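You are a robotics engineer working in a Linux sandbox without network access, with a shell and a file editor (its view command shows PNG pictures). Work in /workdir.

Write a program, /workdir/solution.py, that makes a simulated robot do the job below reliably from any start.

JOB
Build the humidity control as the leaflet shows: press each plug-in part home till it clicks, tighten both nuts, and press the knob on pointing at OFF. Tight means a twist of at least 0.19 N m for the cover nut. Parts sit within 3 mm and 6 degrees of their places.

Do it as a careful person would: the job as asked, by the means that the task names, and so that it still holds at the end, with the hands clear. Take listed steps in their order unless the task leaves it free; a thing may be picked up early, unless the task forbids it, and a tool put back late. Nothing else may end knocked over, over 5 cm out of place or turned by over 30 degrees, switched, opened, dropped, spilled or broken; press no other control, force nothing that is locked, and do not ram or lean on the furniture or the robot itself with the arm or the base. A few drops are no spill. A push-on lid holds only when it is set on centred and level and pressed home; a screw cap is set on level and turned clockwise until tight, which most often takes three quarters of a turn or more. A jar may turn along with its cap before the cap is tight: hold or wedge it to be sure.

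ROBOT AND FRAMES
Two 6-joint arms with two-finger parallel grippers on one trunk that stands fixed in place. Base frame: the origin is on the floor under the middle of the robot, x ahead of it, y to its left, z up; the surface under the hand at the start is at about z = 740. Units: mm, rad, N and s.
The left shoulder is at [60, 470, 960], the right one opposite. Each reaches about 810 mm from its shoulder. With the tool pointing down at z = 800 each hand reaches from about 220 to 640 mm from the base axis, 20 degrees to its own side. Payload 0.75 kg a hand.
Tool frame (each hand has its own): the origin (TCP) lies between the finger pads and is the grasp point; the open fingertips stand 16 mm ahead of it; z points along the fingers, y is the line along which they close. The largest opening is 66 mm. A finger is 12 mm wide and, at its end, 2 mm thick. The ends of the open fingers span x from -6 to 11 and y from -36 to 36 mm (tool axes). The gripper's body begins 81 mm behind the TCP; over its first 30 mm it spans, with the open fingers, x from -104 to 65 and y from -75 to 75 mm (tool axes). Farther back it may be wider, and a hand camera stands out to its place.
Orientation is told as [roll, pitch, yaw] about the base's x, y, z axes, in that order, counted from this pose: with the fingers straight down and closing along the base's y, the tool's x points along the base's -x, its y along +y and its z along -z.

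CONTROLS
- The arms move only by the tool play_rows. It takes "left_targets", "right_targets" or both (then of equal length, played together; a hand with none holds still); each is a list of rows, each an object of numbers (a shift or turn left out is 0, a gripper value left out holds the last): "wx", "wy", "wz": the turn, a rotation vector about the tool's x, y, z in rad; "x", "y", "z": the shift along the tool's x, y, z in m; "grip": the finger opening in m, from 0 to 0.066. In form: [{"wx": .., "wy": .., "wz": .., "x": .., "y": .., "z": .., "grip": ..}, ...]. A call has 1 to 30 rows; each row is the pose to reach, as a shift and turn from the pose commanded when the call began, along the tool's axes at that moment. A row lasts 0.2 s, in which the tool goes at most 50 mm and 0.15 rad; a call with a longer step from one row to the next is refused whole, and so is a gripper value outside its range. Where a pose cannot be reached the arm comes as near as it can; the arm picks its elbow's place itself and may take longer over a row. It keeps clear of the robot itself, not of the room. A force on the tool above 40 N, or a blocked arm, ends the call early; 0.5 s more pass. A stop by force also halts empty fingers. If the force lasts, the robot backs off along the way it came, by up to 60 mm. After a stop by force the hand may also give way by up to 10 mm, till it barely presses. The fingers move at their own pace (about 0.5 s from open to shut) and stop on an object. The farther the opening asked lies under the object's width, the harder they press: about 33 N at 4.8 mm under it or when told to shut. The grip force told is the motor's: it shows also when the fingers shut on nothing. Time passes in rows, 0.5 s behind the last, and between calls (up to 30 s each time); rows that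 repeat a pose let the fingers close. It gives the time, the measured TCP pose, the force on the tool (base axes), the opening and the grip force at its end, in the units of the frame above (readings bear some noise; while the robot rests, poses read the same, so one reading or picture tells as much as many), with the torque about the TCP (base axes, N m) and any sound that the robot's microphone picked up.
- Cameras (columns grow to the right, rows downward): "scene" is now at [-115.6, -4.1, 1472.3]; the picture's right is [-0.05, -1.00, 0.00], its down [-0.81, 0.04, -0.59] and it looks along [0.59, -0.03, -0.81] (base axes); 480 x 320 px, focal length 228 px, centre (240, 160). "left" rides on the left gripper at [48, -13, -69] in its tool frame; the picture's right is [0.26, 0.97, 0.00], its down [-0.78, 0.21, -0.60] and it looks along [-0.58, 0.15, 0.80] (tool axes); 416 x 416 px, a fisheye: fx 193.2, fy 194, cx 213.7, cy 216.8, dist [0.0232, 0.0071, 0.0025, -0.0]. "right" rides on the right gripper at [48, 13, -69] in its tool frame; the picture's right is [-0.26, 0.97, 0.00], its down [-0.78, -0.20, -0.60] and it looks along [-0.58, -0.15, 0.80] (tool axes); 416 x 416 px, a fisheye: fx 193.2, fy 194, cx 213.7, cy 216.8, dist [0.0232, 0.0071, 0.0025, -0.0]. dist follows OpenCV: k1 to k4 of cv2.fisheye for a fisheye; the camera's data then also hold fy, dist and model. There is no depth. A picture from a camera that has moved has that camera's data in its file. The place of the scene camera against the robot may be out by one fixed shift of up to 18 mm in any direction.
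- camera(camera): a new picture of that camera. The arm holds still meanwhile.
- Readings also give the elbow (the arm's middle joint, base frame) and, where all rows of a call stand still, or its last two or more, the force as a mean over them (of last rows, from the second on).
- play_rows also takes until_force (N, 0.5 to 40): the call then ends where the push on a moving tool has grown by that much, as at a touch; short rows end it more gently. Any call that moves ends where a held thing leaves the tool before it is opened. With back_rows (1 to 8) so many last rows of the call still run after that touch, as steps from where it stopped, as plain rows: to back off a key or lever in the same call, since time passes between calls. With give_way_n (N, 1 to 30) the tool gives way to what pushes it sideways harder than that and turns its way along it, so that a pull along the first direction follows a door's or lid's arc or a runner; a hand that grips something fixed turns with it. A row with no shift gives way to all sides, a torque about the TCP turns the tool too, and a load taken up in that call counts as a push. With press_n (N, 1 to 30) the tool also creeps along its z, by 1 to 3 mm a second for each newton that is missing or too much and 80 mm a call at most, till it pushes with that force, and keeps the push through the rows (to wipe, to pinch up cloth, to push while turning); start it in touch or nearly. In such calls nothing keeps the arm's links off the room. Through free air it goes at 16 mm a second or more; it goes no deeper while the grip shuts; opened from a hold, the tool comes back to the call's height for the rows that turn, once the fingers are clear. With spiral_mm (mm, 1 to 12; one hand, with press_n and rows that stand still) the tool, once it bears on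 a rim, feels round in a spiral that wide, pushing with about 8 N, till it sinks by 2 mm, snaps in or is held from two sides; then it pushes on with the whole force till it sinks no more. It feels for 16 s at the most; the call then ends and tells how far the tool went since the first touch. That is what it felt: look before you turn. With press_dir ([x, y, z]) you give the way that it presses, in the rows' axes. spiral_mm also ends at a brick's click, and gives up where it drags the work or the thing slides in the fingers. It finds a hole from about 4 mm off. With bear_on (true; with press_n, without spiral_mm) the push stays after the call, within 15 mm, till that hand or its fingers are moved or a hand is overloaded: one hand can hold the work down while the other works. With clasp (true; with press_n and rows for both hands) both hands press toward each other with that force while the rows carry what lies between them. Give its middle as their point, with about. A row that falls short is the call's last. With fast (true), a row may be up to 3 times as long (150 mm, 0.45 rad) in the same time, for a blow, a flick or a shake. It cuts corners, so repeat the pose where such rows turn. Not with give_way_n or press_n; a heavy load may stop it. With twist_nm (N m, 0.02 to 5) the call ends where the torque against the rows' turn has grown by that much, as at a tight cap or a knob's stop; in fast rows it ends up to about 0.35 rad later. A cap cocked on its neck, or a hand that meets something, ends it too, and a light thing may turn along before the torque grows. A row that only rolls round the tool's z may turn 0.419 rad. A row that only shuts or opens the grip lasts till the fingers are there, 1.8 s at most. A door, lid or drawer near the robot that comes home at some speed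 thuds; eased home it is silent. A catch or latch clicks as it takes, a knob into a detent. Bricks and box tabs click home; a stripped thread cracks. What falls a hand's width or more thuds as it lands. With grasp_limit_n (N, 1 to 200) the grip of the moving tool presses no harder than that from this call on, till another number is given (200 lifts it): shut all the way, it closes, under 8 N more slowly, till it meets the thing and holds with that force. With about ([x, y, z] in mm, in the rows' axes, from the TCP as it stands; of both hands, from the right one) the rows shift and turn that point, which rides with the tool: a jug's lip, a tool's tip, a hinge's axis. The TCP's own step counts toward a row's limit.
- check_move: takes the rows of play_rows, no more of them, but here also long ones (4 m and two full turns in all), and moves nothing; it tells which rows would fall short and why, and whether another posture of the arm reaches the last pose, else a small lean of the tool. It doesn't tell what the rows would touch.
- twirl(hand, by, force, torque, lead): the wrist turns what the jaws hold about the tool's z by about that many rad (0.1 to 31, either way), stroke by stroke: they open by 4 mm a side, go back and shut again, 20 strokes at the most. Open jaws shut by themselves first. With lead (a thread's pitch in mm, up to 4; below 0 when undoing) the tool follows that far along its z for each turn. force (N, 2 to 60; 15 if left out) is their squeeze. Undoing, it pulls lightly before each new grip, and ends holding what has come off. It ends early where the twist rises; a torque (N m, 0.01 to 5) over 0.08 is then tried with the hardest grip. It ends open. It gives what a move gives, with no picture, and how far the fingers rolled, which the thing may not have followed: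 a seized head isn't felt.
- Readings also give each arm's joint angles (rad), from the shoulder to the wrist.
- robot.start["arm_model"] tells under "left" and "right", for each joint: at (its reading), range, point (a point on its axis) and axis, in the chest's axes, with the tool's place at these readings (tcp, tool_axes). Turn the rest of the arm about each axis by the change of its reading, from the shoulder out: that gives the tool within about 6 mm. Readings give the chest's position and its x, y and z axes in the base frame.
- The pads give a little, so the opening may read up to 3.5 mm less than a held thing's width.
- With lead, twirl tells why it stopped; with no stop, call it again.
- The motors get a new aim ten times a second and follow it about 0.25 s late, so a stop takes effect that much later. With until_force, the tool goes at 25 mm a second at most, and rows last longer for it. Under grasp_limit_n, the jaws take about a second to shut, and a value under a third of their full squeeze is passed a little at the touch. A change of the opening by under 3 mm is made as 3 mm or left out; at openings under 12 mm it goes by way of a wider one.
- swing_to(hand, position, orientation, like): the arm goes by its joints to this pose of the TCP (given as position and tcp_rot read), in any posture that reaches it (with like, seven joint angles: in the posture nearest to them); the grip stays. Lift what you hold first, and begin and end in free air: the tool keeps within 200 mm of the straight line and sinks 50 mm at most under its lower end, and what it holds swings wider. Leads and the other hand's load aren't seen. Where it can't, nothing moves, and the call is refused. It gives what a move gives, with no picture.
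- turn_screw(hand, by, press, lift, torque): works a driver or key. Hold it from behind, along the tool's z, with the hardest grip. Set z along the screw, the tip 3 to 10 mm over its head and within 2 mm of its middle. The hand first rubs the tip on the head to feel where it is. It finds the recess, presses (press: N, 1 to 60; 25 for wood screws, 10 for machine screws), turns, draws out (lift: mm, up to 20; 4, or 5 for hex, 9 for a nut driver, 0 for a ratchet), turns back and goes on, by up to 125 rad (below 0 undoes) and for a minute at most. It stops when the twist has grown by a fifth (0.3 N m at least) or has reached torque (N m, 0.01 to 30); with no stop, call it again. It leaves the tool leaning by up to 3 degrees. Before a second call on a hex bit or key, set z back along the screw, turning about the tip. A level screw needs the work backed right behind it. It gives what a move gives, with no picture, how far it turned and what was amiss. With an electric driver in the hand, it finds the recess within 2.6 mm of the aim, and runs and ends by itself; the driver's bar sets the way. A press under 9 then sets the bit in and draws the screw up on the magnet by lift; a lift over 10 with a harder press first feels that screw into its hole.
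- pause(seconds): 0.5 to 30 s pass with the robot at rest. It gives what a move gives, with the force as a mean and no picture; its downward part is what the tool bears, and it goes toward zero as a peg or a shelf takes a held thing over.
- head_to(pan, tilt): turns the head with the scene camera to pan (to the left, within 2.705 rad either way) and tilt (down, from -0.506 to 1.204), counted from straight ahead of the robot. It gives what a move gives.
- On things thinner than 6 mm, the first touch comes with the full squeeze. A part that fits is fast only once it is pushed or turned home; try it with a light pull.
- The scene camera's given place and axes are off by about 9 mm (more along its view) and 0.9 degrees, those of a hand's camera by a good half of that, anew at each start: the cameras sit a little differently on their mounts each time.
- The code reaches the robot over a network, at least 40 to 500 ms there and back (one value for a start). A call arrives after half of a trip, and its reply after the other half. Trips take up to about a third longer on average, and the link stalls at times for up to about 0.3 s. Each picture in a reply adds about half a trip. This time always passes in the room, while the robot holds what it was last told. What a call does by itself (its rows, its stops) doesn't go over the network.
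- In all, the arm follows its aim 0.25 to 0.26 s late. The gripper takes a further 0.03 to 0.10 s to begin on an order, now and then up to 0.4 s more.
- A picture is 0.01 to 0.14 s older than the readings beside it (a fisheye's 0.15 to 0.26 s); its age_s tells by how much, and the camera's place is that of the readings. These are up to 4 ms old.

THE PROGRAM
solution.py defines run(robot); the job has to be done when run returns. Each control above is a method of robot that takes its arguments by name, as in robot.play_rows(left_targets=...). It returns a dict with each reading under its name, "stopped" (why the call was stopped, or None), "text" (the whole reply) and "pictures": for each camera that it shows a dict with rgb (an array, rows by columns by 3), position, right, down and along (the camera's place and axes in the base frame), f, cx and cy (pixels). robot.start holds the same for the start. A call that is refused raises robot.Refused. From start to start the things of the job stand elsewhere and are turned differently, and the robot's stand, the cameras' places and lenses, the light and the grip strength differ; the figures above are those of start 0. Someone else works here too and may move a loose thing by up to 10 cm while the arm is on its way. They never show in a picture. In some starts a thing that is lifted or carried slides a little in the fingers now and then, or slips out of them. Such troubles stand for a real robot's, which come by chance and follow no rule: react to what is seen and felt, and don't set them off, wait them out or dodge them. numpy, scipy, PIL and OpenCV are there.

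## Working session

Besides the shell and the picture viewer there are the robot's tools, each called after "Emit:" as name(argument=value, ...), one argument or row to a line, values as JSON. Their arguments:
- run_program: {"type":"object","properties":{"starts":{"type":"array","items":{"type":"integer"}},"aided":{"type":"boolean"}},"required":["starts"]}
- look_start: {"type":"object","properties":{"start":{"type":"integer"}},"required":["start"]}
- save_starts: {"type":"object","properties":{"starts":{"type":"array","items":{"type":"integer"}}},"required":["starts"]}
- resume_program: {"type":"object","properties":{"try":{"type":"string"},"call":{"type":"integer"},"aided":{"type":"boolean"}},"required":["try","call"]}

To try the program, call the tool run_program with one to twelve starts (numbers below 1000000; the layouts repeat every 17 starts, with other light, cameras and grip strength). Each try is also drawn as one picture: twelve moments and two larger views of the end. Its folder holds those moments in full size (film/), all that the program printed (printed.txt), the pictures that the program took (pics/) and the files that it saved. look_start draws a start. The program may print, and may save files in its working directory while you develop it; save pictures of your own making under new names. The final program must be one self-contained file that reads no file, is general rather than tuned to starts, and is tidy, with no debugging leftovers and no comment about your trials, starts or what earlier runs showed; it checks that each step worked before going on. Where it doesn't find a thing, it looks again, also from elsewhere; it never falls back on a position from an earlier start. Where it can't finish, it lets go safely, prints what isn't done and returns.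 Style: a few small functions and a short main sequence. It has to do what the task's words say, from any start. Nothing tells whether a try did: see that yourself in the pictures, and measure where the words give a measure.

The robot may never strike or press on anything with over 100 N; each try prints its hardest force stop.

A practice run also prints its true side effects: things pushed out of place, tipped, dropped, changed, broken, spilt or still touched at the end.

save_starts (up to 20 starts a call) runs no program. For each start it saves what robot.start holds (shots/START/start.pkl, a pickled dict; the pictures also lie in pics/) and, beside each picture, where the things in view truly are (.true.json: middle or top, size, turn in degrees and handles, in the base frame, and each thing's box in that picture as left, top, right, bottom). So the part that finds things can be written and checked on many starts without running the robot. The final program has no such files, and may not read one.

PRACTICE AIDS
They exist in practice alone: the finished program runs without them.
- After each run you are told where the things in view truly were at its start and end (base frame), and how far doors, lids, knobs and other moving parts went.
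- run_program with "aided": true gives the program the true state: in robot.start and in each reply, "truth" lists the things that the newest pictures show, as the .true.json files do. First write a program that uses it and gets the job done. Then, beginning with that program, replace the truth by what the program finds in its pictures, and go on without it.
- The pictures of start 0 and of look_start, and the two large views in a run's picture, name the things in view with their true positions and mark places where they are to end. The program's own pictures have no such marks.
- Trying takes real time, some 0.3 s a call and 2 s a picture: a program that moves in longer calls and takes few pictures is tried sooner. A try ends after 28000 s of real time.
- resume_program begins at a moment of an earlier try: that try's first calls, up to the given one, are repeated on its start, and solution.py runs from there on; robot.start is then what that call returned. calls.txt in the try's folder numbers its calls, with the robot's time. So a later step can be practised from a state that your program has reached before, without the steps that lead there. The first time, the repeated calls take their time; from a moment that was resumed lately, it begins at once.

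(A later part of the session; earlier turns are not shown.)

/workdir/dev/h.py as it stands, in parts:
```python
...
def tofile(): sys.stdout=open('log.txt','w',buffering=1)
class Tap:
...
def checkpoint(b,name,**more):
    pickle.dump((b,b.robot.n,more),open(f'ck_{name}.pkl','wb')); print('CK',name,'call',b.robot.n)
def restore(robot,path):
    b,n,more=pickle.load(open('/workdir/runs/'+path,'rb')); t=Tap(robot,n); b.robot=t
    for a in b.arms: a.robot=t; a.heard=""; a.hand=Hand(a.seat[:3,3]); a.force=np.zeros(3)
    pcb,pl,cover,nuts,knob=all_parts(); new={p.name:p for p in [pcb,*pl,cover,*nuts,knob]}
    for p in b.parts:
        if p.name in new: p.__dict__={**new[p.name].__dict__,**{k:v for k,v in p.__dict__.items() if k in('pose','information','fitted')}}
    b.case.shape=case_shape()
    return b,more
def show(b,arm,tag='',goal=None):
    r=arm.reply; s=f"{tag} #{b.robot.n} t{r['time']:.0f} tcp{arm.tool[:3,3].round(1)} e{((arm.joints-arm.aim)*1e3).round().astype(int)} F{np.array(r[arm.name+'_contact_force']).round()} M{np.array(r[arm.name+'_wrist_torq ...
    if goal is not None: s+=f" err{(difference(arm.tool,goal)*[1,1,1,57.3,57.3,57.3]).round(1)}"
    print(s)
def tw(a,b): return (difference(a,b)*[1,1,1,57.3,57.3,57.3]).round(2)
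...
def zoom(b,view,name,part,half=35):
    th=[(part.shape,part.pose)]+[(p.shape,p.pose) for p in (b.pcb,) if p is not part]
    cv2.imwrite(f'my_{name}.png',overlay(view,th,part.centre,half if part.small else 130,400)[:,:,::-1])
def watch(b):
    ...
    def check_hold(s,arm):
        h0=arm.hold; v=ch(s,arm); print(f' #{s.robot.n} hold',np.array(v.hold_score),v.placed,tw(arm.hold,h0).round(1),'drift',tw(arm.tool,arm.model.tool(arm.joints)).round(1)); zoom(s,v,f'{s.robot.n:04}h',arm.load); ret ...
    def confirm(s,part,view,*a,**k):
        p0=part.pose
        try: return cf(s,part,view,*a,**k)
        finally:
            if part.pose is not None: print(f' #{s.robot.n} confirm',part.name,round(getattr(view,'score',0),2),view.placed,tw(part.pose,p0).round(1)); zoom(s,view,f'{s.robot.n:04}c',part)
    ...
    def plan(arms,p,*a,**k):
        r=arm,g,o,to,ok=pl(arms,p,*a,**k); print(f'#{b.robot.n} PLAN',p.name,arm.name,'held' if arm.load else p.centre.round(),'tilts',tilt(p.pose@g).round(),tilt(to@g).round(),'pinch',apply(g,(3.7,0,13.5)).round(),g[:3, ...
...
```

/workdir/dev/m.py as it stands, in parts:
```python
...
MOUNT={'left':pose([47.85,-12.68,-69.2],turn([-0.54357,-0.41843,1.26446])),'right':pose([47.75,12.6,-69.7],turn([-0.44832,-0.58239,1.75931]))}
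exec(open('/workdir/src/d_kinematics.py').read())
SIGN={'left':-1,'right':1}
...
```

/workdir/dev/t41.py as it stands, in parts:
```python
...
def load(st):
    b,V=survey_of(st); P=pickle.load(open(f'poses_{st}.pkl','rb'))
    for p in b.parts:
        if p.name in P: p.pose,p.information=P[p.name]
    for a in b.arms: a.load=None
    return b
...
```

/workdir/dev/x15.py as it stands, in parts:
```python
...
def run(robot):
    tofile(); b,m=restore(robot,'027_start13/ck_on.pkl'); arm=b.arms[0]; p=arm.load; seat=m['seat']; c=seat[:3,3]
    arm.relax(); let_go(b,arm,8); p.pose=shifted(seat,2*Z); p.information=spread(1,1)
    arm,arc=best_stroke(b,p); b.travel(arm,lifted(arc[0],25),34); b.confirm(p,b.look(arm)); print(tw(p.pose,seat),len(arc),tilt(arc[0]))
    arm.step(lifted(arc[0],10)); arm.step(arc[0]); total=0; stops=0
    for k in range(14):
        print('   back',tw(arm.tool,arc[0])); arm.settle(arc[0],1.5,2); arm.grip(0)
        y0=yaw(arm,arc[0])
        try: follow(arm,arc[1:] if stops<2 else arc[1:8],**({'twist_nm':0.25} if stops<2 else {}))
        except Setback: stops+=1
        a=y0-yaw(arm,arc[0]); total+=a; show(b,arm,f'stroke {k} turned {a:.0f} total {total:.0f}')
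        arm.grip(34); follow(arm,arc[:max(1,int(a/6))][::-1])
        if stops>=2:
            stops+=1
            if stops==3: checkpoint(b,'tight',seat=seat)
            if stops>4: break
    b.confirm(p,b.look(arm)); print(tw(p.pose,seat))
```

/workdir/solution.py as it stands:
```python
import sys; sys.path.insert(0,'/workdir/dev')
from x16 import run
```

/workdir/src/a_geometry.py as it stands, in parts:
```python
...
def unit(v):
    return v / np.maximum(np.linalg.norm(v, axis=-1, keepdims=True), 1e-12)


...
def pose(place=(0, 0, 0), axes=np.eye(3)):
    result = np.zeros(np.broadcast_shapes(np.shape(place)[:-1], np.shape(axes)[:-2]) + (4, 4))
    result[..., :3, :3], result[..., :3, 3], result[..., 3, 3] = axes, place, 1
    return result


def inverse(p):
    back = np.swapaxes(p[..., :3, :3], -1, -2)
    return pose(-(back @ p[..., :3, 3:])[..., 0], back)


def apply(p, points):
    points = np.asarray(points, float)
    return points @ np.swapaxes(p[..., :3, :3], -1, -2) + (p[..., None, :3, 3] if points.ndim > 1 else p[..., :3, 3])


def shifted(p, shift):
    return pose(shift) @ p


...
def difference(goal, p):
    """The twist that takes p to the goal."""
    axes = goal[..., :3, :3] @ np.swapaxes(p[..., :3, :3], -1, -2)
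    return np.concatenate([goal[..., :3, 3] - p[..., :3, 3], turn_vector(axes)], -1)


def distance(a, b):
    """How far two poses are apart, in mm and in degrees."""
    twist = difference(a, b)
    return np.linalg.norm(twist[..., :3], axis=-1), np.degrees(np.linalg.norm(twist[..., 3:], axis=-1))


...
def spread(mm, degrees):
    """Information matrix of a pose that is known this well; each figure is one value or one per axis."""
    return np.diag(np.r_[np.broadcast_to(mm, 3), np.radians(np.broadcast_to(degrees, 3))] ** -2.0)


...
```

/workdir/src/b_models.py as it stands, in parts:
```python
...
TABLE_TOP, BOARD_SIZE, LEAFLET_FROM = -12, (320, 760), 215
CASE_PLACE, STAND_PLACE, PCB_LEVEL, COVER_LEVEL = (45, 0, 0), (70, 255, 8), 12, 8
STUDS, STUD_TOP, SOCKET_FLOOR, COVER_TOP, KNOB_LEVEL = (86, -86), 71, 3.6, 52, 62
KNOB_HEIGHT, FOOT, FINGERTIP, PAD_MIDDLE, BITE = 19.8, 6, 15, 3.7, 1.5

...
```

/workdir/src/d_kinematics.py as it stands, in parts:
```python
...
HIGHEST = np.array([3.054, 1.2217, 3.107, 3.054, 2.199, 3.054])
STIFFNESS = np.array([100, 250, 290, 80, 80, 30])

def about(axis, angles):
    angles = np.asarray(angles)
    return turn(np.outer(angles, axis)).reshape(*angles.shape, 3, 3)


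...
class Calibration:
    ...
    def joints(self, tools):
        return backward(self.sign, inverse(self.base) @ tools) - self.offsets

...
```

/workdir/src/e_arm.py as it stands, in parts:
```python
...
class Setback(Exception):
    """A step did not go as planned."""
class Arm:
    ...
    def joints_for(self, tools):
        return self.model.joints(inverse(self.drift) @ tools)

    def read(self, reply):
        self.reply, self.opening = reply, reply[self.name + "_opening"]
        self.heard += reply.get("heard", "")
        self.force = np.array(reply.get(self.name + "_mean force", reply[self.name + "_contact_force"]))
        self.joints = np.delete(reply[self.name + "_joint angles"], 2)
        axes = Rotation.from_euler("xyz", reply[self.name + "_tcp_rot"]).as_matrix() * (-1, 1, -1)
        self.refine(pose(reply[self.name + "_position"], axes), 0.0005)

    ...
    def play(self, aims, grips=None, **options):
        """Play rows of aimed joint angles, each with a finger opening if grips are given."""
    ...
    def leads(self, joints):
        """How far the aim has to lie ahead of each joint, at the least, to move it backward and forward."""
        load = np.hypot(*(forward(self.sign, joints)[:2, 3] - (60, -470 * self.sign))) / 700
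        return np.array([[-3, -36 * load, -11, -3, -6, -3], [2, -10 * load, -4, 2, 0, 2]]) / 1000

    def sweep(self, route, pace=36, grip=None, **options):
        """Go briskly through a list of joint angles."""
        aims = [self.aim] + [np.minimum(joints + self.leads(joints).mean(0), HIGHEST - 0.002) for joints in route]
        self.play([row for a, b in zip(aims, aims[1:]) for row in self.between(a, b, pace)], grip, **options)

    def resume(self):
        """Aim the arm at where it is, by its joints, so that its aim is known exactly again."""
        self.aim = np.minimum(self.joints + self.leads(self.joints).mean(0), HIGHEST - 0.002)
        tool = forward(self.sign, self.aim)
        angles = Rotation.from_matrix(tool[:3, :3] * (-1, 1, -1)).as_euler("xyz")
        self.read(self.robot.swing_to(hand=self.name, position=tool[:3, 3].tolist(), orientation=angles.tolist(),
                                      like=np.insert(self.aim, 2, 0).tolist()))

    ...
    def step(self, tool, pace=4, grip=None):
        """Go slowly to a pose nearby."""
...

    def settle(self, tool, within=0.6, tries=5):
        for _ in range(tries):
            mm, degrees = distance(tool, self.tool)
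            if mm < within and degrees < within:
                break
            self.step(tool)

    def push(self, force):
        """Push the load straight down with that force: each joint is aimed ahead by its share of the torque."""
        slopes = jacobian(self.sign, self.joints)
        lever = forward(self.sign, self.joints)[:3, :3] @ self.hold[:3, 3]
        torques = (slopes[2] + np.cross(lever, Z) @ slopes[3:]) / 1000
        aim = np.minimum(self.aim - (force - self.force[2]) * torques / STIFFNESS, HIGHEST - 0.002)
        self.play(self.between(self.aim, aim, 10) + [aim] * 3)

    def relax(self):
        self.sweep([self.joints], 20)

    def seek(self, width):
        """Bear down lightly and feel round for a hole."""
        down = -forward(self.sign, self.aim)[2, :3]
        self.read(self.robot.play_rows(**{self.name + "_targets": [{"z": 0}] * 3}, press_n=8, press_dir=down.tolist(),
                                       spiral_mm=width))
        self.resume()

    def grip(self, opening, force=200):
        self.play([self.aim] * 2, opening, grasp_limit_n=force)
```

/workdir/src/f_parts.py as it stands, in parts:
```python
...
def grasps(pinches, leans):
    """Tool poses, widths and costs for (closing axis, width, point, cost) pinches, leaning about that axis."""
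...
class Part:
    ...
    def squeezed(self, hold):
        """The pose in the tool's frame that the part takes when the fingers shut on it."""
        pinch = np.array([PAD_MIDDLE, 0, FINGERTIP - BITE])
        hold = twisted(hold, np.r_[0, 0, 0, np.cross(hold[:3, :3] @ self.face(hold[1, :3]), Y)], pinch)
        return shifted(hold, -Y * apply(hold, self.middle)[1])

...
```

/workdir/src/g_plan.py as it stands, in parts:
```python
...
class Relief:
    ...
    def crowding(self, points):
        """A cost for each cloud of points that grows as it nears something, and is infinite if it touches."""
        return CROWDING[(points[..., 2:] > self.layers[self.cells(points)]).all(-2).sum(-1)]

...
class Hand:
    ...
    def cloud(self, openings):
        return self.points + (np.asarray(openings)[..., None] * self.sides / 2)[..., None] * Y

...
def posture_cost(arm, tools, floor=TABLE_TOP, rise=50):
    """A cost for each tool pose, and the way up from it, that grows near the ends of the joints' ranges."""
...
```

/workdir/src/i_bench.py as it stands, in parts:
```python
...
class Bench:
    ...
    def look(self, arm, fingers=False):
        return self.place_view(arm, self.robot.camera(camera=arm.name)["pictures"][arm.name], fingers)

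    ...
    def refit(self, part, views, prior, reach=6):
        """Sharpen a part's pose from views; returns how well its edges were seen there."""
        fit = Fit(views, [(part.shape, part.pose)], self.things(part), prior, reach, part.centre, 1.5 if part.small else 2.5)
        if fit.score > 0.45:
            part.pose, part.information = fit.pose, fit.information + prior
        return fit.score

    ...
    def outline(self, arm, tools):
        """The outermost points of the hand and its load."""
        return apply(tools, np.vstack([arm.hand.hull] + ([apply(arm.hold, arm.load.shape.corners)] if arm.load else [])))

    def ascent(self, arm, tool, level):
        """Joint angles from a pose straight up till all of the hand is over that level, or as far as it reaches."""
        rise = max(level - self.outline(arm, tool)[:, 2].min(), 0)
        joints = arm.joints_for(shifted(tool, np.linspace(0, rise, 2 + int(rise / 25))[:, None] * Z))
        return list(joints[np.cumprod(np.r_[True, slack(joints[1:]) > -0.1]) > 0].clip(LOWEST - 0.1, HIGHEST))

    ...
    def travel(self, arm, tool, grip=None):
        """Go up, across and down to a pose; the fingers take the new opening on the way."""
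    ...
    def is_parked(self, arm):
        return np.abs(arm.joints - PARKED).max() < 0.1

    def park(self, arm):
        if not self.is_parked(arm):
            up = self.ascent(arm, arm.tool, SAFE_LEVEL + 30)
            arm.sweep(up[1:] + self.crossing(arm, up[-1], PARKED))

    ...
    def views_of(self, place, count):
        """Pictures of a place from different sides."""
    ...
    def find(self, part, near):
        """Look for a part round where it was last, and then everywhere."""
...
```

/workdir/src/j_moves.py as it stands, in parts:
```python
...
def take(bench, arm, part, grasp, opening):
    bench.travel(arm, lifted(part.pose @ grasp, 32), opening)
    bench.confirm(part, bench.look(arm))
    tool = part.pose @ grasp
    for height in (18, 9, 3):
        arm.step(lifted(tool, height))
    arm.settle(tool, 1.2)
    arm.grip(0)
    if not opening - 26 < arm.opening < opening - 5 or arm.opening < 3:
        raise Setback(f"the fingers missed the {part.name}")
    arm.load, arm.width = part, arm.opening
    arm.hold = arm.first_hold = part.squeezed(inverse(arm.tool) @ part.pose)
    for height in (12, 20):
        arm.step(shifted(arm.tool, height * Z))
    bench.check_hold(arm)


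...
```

```bash
cd /workdir; python - <<'EOF'
def sub(f,a,b):
    s=open(f).read(); assert a in s,(f,a); open(f,'w').write(s.replace(a,b,1))
sub('src/d_kinematics.py','80, 80, 30]','80, 80, 10]')
sub('src/b_models.py','(70, 255, 8), 12, 8','(70, 255, 8), 12, 7.5')
sub('src/b_models.py','71, 3.6, 52, 62','71, 3.6, 52, 64')
sub('src/e_arm.py','''    def settle(self, tool, within=0.6, tries=5):
        for _ in range(tries):
            mm, degrees = distance(tool, self.tool)
            if mm < within and degrees < within:
                break
            self.step(tool)
''','''    def settle(self, tool, within=1.0, tries=4, leeway=1):
        """Step to a pose till it is within so many mm and degrees, and in height within leeway times as many mm."""
        for _ in range(tries):
            miss = difference(tool, self.tool) * (1, 1, 1 / leeway, 57, 57, 57)
            if np.linalg.norm(miss.reshape(2, 3), axis=1).max() < within:
                break
            self.step(tool)
''')
open('src/j_moves.py','w').write('''

# ---------------------------------------------------------------- taking a part and putting it down

def lifted(tool, height):
    """The tool's pose moved up in the plane between its fingers."""
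    return shifted(tool, height * unit(Z - tool[:3, 1] * tool[2, 1]))


def reach_for(bench, arm, part, grasp, opening):
    bench.travel(arm, lifted(part.pose @ grasp, 32), opening)
    bench.confirm(part, bench.look(arm))
    tool = part.pose @ grasp
    for height in (18, 9, 3):
        arm.step(lifted(tool, height))
    arm.settle(tool, 1.2, 5, 1.3)


def take(bench, arm, part, grasp, opening):
    reach_for(bench, arm, part, grasp, opening)
    hold = part.squeezed(inverse(arm.tool) @ part.pose)
    arm.grip(0)
    if not opening - 26 < arm.opening < opening - 5 or arm.opening < 3:
        raise Setback(f"the fingers missed the {part.name}")
    arm.load, arm.width, arm.hold, arm.first_hold = part, arm.opening, hold, hold
    for height in (12, 20):
        arm.step(shifted(arm.tool, height * Z))
    bench.check_hold(arm)


def holding(arm, goal, height):
    """The tool's pose that has the load so high over a goal."""
    return shifted(goal, height * Z) @ inverse(arm.hold)


def height_over(arm, goal):
    return (arm.tool @ arm.hold)[2, 3] - goal[2, 3]


def bring(bench, arm, goal, heights):
    """Carry the load over the goal and down to the last of the heights, looking on the way."""
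    bench.travel(arm, holding(arm, goal, heights[0]))
    for height in heights[1:]:
        bench.check_hold(arm)
        arm.settle(holding(arm, goal, height), 1.2, 3, 2.5)
    arm.settle(holding(arm, goal, heights[-1]), 0.9, 3, 3)


def withdraw(arm, gap):
    arm.grip(arm.opening + gap + 1)
    arm.load, tool = None, arm.tool
    for height in (8, 20, 36):
        arm.step(lifted(tool, height), 6)


def put_down(bench, arm, place):
    part = arm.load
    bring(bench, arm, place, (25, 10, 4))
    arm.step(holding(arm, place, -2))
    part.pose = shifted(place, (apply(arm.tool @ arm.hold, part.middle) - apply(place, part.middle)) * (1, 1, 0))
    part.information = spread((3, 3, 0.2), (0.3, 0.3, 5))
    withdraw(arm, TAKE_GAP)
    bench.confirm(part, bench.look(arm))


# ---------------------------------------------------------------- fitting a part

def lower(bench, arm, goal):
    """Thread the circuit board or the cover over the studs and down onto its seat."""
    part, top = arm.load, arm.load.rise
    bring(bench, arm, goal, (top + 4, top - 2))
    for height in np.linspace(top - 9, 1, 9):
        if height > 35:
            bench.check_hold(arm)
        arm.settle(holding(arm, goal, height), 1.3, 3, 3)
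        if height_over(arm, goal) > height + 6:
            arm.seek(3)
    arm.push(5)
    if height_over(arm, goal) > 3:
        arm.seek(3)
    arm.relax()
    if height_over(arm, goal) > 3:
        raise Setback(f"the {part.name} did not go down")
    withdraw(arm, RELEASE_GAP + 3)
    part.pose, part.fitted = goal, True


def enters(bench, arm, goal, depth):
    """Set the load lightly into a socket or onto a pin of that depth; returns whether it went in."""
    bring(bench, arm, goal, depth + np.array([26, 12, 5]))
    for height in np.linspace(depth + 1, 1, 1 + round(depth / 6)):
        arm.step(holding(arm, goal, height), 2)
    arm.push(4)
    return height_over(arm, goal) < 0.65 * depth


def clicks(arm):
    """Push harder and harder till the load clicks; returns whether it did."""
    with contextlib.suppress(Setback):
        for force in (16, 27, 36, 46):
            if "snap" not in arm.heard:
                arm.push(force)
    arm.relax()
    return "snap" in arm.heard


def press_home(bench, arm, goal):
    part, arm.heard = arm.load, ""
    if not (enters(bench, arm, goal, SHAFT_DEPTH if part.round else FOOT) and clicks(arm)):
        arm.seek(4)
        if not clicks(arm):
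            raise Setback(f"the {part.name} did not click")
    withdraw(arm, RELEASE_GAP)
    part.pose, part.fitted = goal, True


def set_on(bench, arm, goal):
    """Slide a nut down its stud to where the thread begins."""
    nut, start = arm.load, shifted(goal, THREAD * Z)
    if not enters(bench, arm, start, STUD_TOP - start[2, 3]):
        arm.seek(4)
        if height_over(arm, start) > 3.5:
            raise Setback(f"the {nut.name} did not go onto its stud")
    arm.relax()
    withdraw(arm, RELEASE_GAP + 3)
    nut.pose, nut.fitted, nut.information = goal, True, spread((0.3, 0.3, 3), 0.3)


def best_stroke(bench, nut):
    """The arm, and its tool poses round the nut, that make the easiest long clockwise stroke."""
    ways, relief, options = grasps([(Y, None, Z * 8.5, 0)], np.arange(-45, 46, 5))[0], bench.relief(nut), []
    tools = nut.pose @ pose(axes=about(-Z, np.radians(np.arange(0, 660, 6)))) @ ways[:, None]
    for arm, arc in itertools.product(bench.arms, tools):
        jumps = np.abs(np.diff(arm.model.joints(arc), axis=0)).max(1) > 0.3
        costs = posture_cost(arm, arc, rise=25) + np.r_[np.where(jumps, np.inf, 0), 0]
        costs[costs < 5] += relief.crowding(apply(arc[costs < 5], arm.hand.cloud(STROKE_OPENING)))
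        options += [((costs[first:first + count].mean() + 1 + 0.2 * bench.is_parked(arm)) / count, arm, arc[first:first + count])
                    for first in range(60) for count in (10, 16, 22, 28, 37, 46)]
    return min(options, key=lambda option: option[0])[1:]


def stroke(arm, path, **options):
    """Grip the nut and turn it along a path of joint angles; returns whether the twist stopped that."""
    arm.grip(0)
    if not 19 < arm.opening < 27:
        raise Setback("the fingers missed the nut")
    try:
        arm.play(arm.aim + path[1:] - path[0], twist_nm=TIGHT, **options)
    except Setback:
        if "torque" not in (arm.reply["stopped"] or ""):
            raise
    return bool(arm.reply["stopped"])


def tighten(bench, nut):
    """Turn a nut clockwise, stroke by stroke, till a fresh grip meets the full twist at once."""
    arm, arc = best_stroke(bench, nut)
    seat = nut.pose
    bench.travel(arm, lifted(arc[0], 25), STROKE_OPENING)
    bench.look(arm)
    arm.step(lifted(arc[0], 8))
    path, firm = arm.joints_for(arc), False
    for _ in range(10 * 60 // len(arc)):
        arm.settle(arc[0], 1.8, 3, 1.3)
        lead, was_firm = arm.aim - path[0], firm
        firm = stroke(arm, np.linspace(path[0], path[4], 8)) if was_firm else stroke(arm, path[::3], fast=True)
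        if firm and was_firm:
            return withdraw(arm, 12)
        arm.grip(STROKE_OPENING)
        reached = np.linalg.norm(path - arm.joints, axis=1).argmin()
        arm.play(path[:max(reached, 1):3][::-1] + lead + arm.slip, fast=True)
        arm.slip = arm.slip + 0.6 * (path[0] - arm.joints)
    raise Setback(f"the {nut.name} did not get tight")


# ---------------------------------------------------------------- the job

def recover(bench, part):
    """Get the hands clear after a setback. A part that is no longer held has to be found anew."""
    for arm in bench.arms:
        if not bench.is_parked(arm):
            arm.resume()
            if arm.load is None or arm.opening < arm.width - 2.5:
                arm.grip(arm.opening + 6)
                arm.load = None
            arm.sweep(bench.ascent(arm, arm.tool, bench.outline(arm, arm.tool)[:, 2].min() + 30)[1:], 8)
    return any(arm.load for arm in bench.arms)


def install(bench, part, parent, fit):
    """Bring a part to its place by as many moves as it takes; returns whether it got there."""
    setbacks, near = 0, None
    while not part.fitted and setbacks < 7:
        try:
            if part.pose is None:
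                bench.find(part, near)
            arm, grasp, opening, place, final = plan(bench.arms, part, bench.relief(part), parent.pose @ part.seat @ part.twins)
            if arm.load is None:
                take(bench, arm, part, grasp, opening)
            elif final:
                fit(bench, arm, place)
            else:
                put_down(bench, arm, place)
        except Setback as setback:
            print(f"{part.name}: {setback}")
            setbacks, near = setbacks + 1, None if part.pose is None else part.centre
            if not recover(bench, part):
                part.pose = None
    return part.fitted
''')
sub('src/j_moves.py','''    seat = nut.pose
    bench.travel''','''    bench.travel''')
sub('src/j_moves.py','''    path, firm = arm.joints_for(arc), False
    for _ in range(10 * 60 // len(arc)):
        arm.settle(arc[0], 1.8, 3, 1.3)
        lead, was_firm = arm.aim - path[0], firm
''','''    arm.step(arc[0])
    path, lead, firm = arm.joints_for(arc), arm.leads(arm.joints).mean(0), False
    for _ in range(10 * 60 // len(arc)):
        arm.settle(arc[0], 1.8, 3, 1.3)
        was_firm = firm
''')
sub('src/j_moves.py','''+ lead + arm.slip, fast=True)
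        arm.slip = arm.slip + 0.6 * (path[0] - arm.joints)
''','''+ lead, fast=True)
        lead = lead + 0.7 * (path[0] - arm.joints)
''')
sub('src/b_models.py','KNOB_HEIGHT, FOOT,','SHAFT_DEPTH, THREAD, TIGHT, STROKE_OPENING = 12, 4, 0.21, 37\nKNOB_HEIGHT, FOOT,')
EOF
cat > dev/x17.py <<'EOF'
from h import *
def run(robot):
    tofile(); b,_=restore(robot,'026_start13/ck_cover.pkl'); watch(b)
    st=N.stroke
    def stroke(arm,path,**k):
        e=tw(arm.tool,arm.model.tool(path[0])); t=arm.tool; r=st(arm,path,**k); show(b,arm,f'stroke from {e[:3]} {len(path)} {r} turned {tw(arm.tool,t)[5]:.0f}'); return r
    N.stroke=stroke
    for p in b.nuts:
        install(b,p,b.case,set_on); checkpoint(b,p.name.split()[0]+'on'); tighten(b,p); checkpoint(b,p.name.split()[0])
    install(b,b.knob,b.case,press_home); checkpoint(b,'knob')
    V=b.views_of(np.array([45,0,80.]),3); p=b.knob; p0=p.pose; print(b.refit(p,V,spread(3,5)),tw(p.pose,p0))
    for i,v in enumerate(V): zoom(b,v,f'k{i}',p)
    for a in b.arms: b.park(a)
EOF
sed -i 's/from x[0-9]* import/from x17 import/' solution.py
```

```text
(no output)
```

Emit:
resume_program(
  try="026_start13",
  call=573,
)

```text
start 13: the program crashed; ended at 1344 s after 246 calls; force stops 0; side effects: none; picture: runs/032_start13/film.png
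truly, at the start (base frame, mm): circuit board middle [540.0, 295.0, 796.0], turned -90.0 degrees; control cover middle [547.0, -241.0, 783.0], turned 93.0 degrees; plug-in relay middle [296.0, 361.0, 756.0], turned -180.0 degrees; plug-in relay middle [325.0, 274.0, 763.0], turned 114.0 degrees; purple fuse middle [405.0, 180.0, 756.0], turned -110.0 degrees; red fuse middle [340.0, 121.0, 756.0], turned 169.0 degrees; humidity sensor middle [382.0, 61.0, 759.0], turned -163.0 degrees; green terminal plug middle [300.0, -150.0, 754.0], turned -65.0 degrees; orange terminal plug middle [324.0, -16.0, 758.0], turned -48.0 degrees; blue terminal plug middle [348.0, -242.0, 758.0], turned 19.0 degrees; grey terminal plug middle [312.0, -82.0, 758.0], turned 128.0 degrees; cover nut middle [413.0, -313.0, 758.0], turned 94.0 degrees; cover nut middle [327.0, -310.0, 758.0], turned 58.0 degrees; control knob middle [388.0, 12.0, 762.0], turned -21.0 degrees; control kit board middle [470.0, 40.0, 750.0], turned -90.0 degrees; control case middle [515.0, 40.0, 787.0], turned -90.0 degrees
truly, at the end (base frame, mm): circuit board middle [515.0, 40.0, 800.0], turned -90.0 degrees; control cover middle [516.0, 40.0, 791.0], turned -90.0 degrees; cover nut middle [516.0, 126.0, 817.0], turned 26.0 degrees; cover nut middle [515.0, -46.0, 817.0], turned -166.0 degrees; control knob middle [389.0, 12.0, 762.0], turned -21.0 degrees; control case middle [516.0, 40.0, 787.0], turned -90.0 degrees; control kit board middle [471.0, 40.0, 750.0], turned -90.0 degrees; humidity control leaflet middle [799.0, 59.0, 873.0], turned -79.0 degrees
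Traceback (most recent call last):
  File "/workdir/dev/x17.py", line 9, in run
    install(b,p,b.case,set_on); checkpoint(b,p.name.split()[0]+'on'); tighten(b,p); checkpoint(b,p.name.split()[0])
                                                                      ~~~~~~~^^^^^
  File "/workdir/src/j_moves.py", line 173, in tighten
    raise Setback(f"the {nut.name} did not get tight")
n.Setback: the right nut did not get tight
```

```bash
cd /workdir/runs/032_start13; cat log.txt | grep -v "settled in 0\|grip\| hold"| cut -c1-170 | head -120; tail -3 printed.txt
```

```text
#573 PLAN left nut right [ -57. -353.    7.] tilts 50.0 50.0 pinch [-0.  0.  8.] [-0.7  0.7 -0. ] cam up 0.8 o 34 True
 #576 confirm left nut 0.64 True [-0.8  0.3  0.2 -0.2  0.1 -1.7]
 #581 settled in 2 [ 0.8 -0.4  0.9  0.1 -0.  -0.2]
#585 PLAN left nut right held tilts 49.0 52.0 pinch [0. 0. 9.] [-0.7  0.7 -0. ] cam up 0.8 o 31 True
 #592 settled in 1 [-0.7  0.9 -0.3 -0.4  0.2  0.2]
 #596 settled in 3 [-0.5 -0.  -3.  -0.   0.   0.3]
 #599 settled in 3 [ 0.7  0.4  2.   0.3 -0.2  0.1]
 #602 push 4 [-6. -9.  5.] went [ 0.   0.   0.   0.2  0.1 -0.3] at [45.7 87.3 70.1] j4 [ 0.01 -0.  ]
   #603 row 3 (right hand): it sank and bears again, or is held from two sides {'the right went': [-0.7, -0.9, -6.5]} [-4.92, -7.2, 7.65]
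 #604 seek (4,) {} went [-0.6 -0.9 -6.4  0.4 -1.1  0.3] load at [45.3 86.5 63.9]
CK lefton call 609
 #617 settled in 1 [ 0.9 -0.6 -0.8 -0.2 -0.   0. ]
stroke from [ 0.47 -0.67  0.73] 16 False turned 91 #619 t1030 tcp[42.1 84.8 87.4] e[ 1 16 22 -4 -7 11] F[-9.  7. -6.] M[0.01 0.   0.06] op22.1
 #622 settled in 1 [ 0.2  0.   0.5 -0.1 -0.2  0.2]
stroke from [-0.27 -0.13  1.96] 16 False turned 91 #624 t1041 tcp[42.9 86.4 81.6] e[ 1 11 12  1  0  8] F[-11.   6.  -2.] M[-0.28 -0.18  0.05] op22.3
stroke from [-0.54 -0.35  3.  ] 16 False turned 91 #628 t1050 tcp[43.5 86.5 82.1] e[ 0 10 16  0 -6  7] F[-9.  6. -0.] M[-0.22 -0.24  0.03] op22.3
stroke from [-0.28 -0.1   1.8 ] 16 False turned 91 #632 t1060 tcp[43.6 86.4 81.1] e[ 1  8 20  0 -9  7] F[-9.  6. -0.] M[-0.28  0.05  0.05] op22.3
stroke from [-0.39 -0.07  1.42] 16 False turned 91 #636 t1069 tcp[43.3 86.2 81.1] e[ 1 11 12  1 -2  7] F[-7.  5. -1.] M[-0.18 -0.05  0.07] op22.3
stroke from [-0.36 -0.01  1.88] 16 False turned 91 #640 t1079 tcp[43.6 86.4 80.6] e[ 0 11 15  1 -6  5] F[-9.  6. -2.] M[-0.25 -0.18  0.03] op22.3
stroke from [-0.96 -0.56  1.66] 16 False turned 91 #644 t1089 tcp[43.8 86.3 80.9] e[ 0 11 12  1 -3 11] F[-10.   7.  -1.] M[-0.36 -0.09  0.09] op22.3
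stroke from [-0.61 -0.52  1.28] 16 False turned 92 #648 t1098 tcp[44.  86.4 80.6] e[ 0  8 18  1 -9 19] F[-11.   8.  -1.] M[-0.37 -0.05  0.14] op22.3
   #652 row 4 (left hand): the torque grew by the amount asked {} None
stroke from [-0.14 -0.21  1.6 ] 16 True turned -46 #652 t1106 tcp[46.7 87.9 81.6] e[0 0 0 0 0 0] F[-8.  6. -4.] M[-0.16 -0.15 -0.23] op22.3
 #656 settled in 2 [-0.8  0.4 -0.7  0.2  0.5 -0.2]
   #658 row 3 (left hand): the torque grew by the amount asked {} None
stroke from [-1.28  0.23  0.82] 8 True turned -3 #658 t1112 tcp[45.4 89.2 80.4] e[0 0 0 0 0 0] F[ 2. -2.  1.] M[-0.05  0.14 -0.24] op22.3
CK left call 662
#662 PLAN right nut right [-143. -350.    7.] tilts 20.0 20.0 pinch [ 0. -0.  8.] [-0. -1. -0.] cam up 0.3 o 34 True
 #666 confirm right nut 0.88 True [-0.1 -0.1  0.3 -0.  -0.1  0.7]
 #671 settled in 2 [ 0.9  0.7 -0.3  0.2 -0.3  0.2]
#675 PLAN right nut right held tilts 21.0 20.0 pinch [ 1. -0.  8.] [-0. -1. -0.] cam up 0.3 o 32 True
 #681 settled in 1 [-0.6  0.1 -2.2  0.2  0.4 -0.1]
 #685 settled in 3 [-0.5 -0.1 -3.4 -0.1  0.3  0.1]
 #686 settled in 1 [-0.5  0.  -1.8 -0.   0.2  0.1]
 #689 push 4 [1. 2. 8.] went [ 0.3 -0.2 -0.8 -0.  -0.  -0.2] at [ 44.9 -85.6  63.1] j4 [-0.01 -0.01]
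CK righton call 694
 #702 settled in 3 [-0.1  0.5 -0.5 -0.2  0.   0.3]
stroke from [-0.75  0.64  0.51] 8 False turned -126 #704 t1178 tcp[ 42.  -83.3  88.7] e[ -5  14  29  19 -11 -12] F[-6. -9. -7.] M[ 0.11 -0.14  0.09] op22.4
 #709 settled in 3 [-2.3 -0.4 -1.6 -0.2  0.7  0.1]
stroke from [-2.88 -0.27 -0.61] 8 False turned -126 #711 t1186 tcp[ 40.  -84.4  82.9] e[  1  14  32  19 -19  -4] F[-5. -7. -7.] M[0.32 0.01 0.09] op22.3
stroke from [-0.33  0.6   2.52] 8 False turned -126 #715 t1193 tcp[ 44.7 -86.4  83.2] e[ -8  -2  33  12 -18  -3] F[-7. -9.  1.] M[ 0.29 -0.07  0.03] op22.3
stroke from [-1.06 -0.76  0.92] 8 False turned -126 #719 t1199 tcp[ 44.9 -86.4  82.4] e[-7  5 18 13 -9 -3] F[-5. -7.  0.] M[ 0.34 -0.15  0.03] op22.3
stroke from [ 0.76 -0.46  0.59] 8 False turned -126 #723 t1205 tcp[ 44.7 -85.4  81.6] e[ -7   0  30  15 -18   1] F[-6. -8.  0.] M[ 0.31 -0.16  0.03] op22.3
stroke from [-0.65  0.35  1.16] 8 False turned -126 #727 t1212 tcp[ 43.9 -85.8  81.7] e[ -8  -2  34  13 -20   0] F[-4. -7. -0.] M[ 0.36 -0.11  0.02] op22.3
stroke from [-0.74  0.55  1.02] 8 False turned -126 #731 t1218 tcp[ 44.9 -85.9  81.7] e[ -9   4  22  13 -13  -4] F[-4. -7.  0.] M[ 0.35 -0.13  0.01] op22.3
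stroke from [-0.53 -0.52  1.05] 8 False turned -126 #735 t1224 tcp[ 44.4 -85.6  82.3] e[ -7   4  19  11 -11   0] F[-5. -8.  0.] M[ 0.36 -0.14  0.03] op22.3
stroke from [-0.98  0.26  1.  ] 8 False turned -126 #739 t1230 tcp[ 45.  -86.1  81.8] e[-10   2  26  14 -16  -3] F[-6. -7. -0.] M[ 0.34 -0.1   0.07] op22.3
stroke from [-0.26  0.62  0.67] 8 False turned -126 #743 t1236 tcp[ 45.1 -86.   81.4] e[ -8   4  24  11 -14  -3] F[-6. -7.  0.] M[ 0.34 -0.15  0.03] op22.3
stroke from [-0.34 -0.1   1.41] 8 False turned -126 #747 t1243 tcp[ 44.3 -85.7  82.2] e[-8  8 13 13 -5 -6] F[-6. -8.  0.] M[ 0.36 -0.17  0.  ] op22.3
stroke from [-1.24  1.32  1.02] 8 False turned -127 #751 t1249 tcp[ 45.2 -86.5  82. ] e[-10   5  19  12 -10  -2] F[-5. -7. -0.] M[ 0.34 -0.18  0.01] op22.3
stroke from [-0.16 -0.84  1.12] 8 False turned -126 #755 t1255 tcp[ 43.6 -85.6  81.8] e[ -6   4  22  11 -11   1] F[-6. -6. -0.] M[ 0.31 -0.12  0.03] op22.3
stroke from [-1.02 -0.17  0.55] 8 False turned -126 #759 t1262 tcp[ 44.1 -85.6  81.5] e[-7  8 15 13 -7 -6] F[-6. -8.  0.] M[ 0.33 -0.13  0.01] op22.3
stroke from [-0.09 -0.05  1.16] 8 False turned -126 #763 t1268 tcp[ 44.4 -85.6  81.9] e[ -7   5  22  10 -11  -5] F[-5. -8. -0.] M[ 0.32 -0.02  0.03] op22.3
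stroke from [-0.78  0.49  1.  ] 8 False turned -126 #767 t1275 tcp[ 44.5 -85.9  81.4] e[-9  8 16 13 -6 -8] F[-5. -9.  0.] M[ 0.27 -0.14  0.06] op22.3
   #771 row 7 (right hand): the torque grew by the amount asked {} None
stroke from [-0.59  0.15  1.51] 8 True turned -107 #771 t1281 tcp[ 45.3 -85.6  82. ] e[0 0 0 0 0 0] F[4. 6. 4.] M[-0.19  0.05 -0.48] op22.4
 #776 settled in 3 [-5.2 -2.4 -3.9 -0.9  1.5  1.6]
stroke from [-5.76 -2.26 -2.87] 8 False turned -23 #778 t1292 tcp[ 43.6 -92.   78. ] e[-10  29 -50  -4  39 -61] F[14. 10.  1.] M[-0.01  0.08  0.31] op22.1
 #781 settled in 1 [ 1.1  0.5 -0.2 -0.1  0.2  0.5]
   #783 row 3 (right hand): the torque grew by the amount asked {} None
stroke from [0.5  0.69 0.86] 8 True turned -25 #783 t1297 tcp[ 44.4 -87.5  79.8] e[0 0 0 0 0 0] F[-7. -4. -4.] M[-0.06 -0.31 -0.12] op22.5
 #787 settled in 2 [ 0.3  0.6  1.6  0.4 -0.   0.2]
stroke from [-0.3   0.74  2.62] 8 False turned -22 #789 t1305 tcp[ 45.1 -85.2  81.8] e[ -2   8 -23  16   5 -36] F[8. 7. 3.] M[-0.1   0.17  0.37] op22.3
   #793 row 3 (right hand): the torque grew by the amount asked {} None
stroke from [-0.92  0.38  1.87] 8 True turned -27 #793 t1310 tcp[ 44.  -83.5  83.1] e[0 0 0 0 0 0] F[-4. -3. -4.] M[ 0.02 -0.11 -0.01] op22.5
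stroke from [ 0.3  -1.11  0.91] 8 False turned -22 #797 t1316 tcp[ 45.5 -86.   80. ] e[ -5  11 -23  20  18 -40] F[5. 4. 6.] M[-0.12  0.17  0.29] op22.3
   #801 row 3 (right hand): the torque grew by the amount asked {} None
stroke from [ 0.06 -0.94  0.28] 8 True turned -28 #801 t1321 tcp[ 44.2 -85.6  80.4] e[0 0 0 0 0 0] F[-7. -6. -2.] M[ 0.02 -0.18 -0.03] op22.7
stroke from [-0.35  1.37  1.56] 8 False turned -22 #805 t1326 tcp[ 45.8 -83.1  81.7] e[ -3  12 -26  14   8 -34] F[8. 6. 4.] M[-0.08  0.22  0.3 ] op22.1
   #809 row 3 (right hand): the torque grew by the amount asked {} None
stroke from [-1.15  1.12  1.37] 8 True turned -29 #809 t1331 tcp[ 44.4 -82.5  82.5] e[0 0 0 0 0 0] F[-4. -3. -4.] M[ 0.1  -0.18 -0.07] op22.4
stroke from [-0.77 -1.01  1.42] 8 False turned -22 #813 t1337 tcp[ 44.5 -85.6  80.6] e[ -2   4 -11  13   5 -31] F[7. 6. 4.] M[-0.04  0.21  0.23] op22.3
   #817 row 3 (right hand): the torque grew by the amount asked {} None
stroke from [-0.38 -0.6   0.52] 8 True turned -30 #817 t1342 tcp[ 44.6 -84.5  80.9] e[0 0 0 0 0 0] F[-5. -5. -3.] M[ 0.09 -0.18 -0.03] op22.8
  File "/workdir/src/j_moves.py", line 173, in tighten
    raise Setback(f"the {nut.name} did not get tight")
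n.Setback: the right nut did not get tight
```

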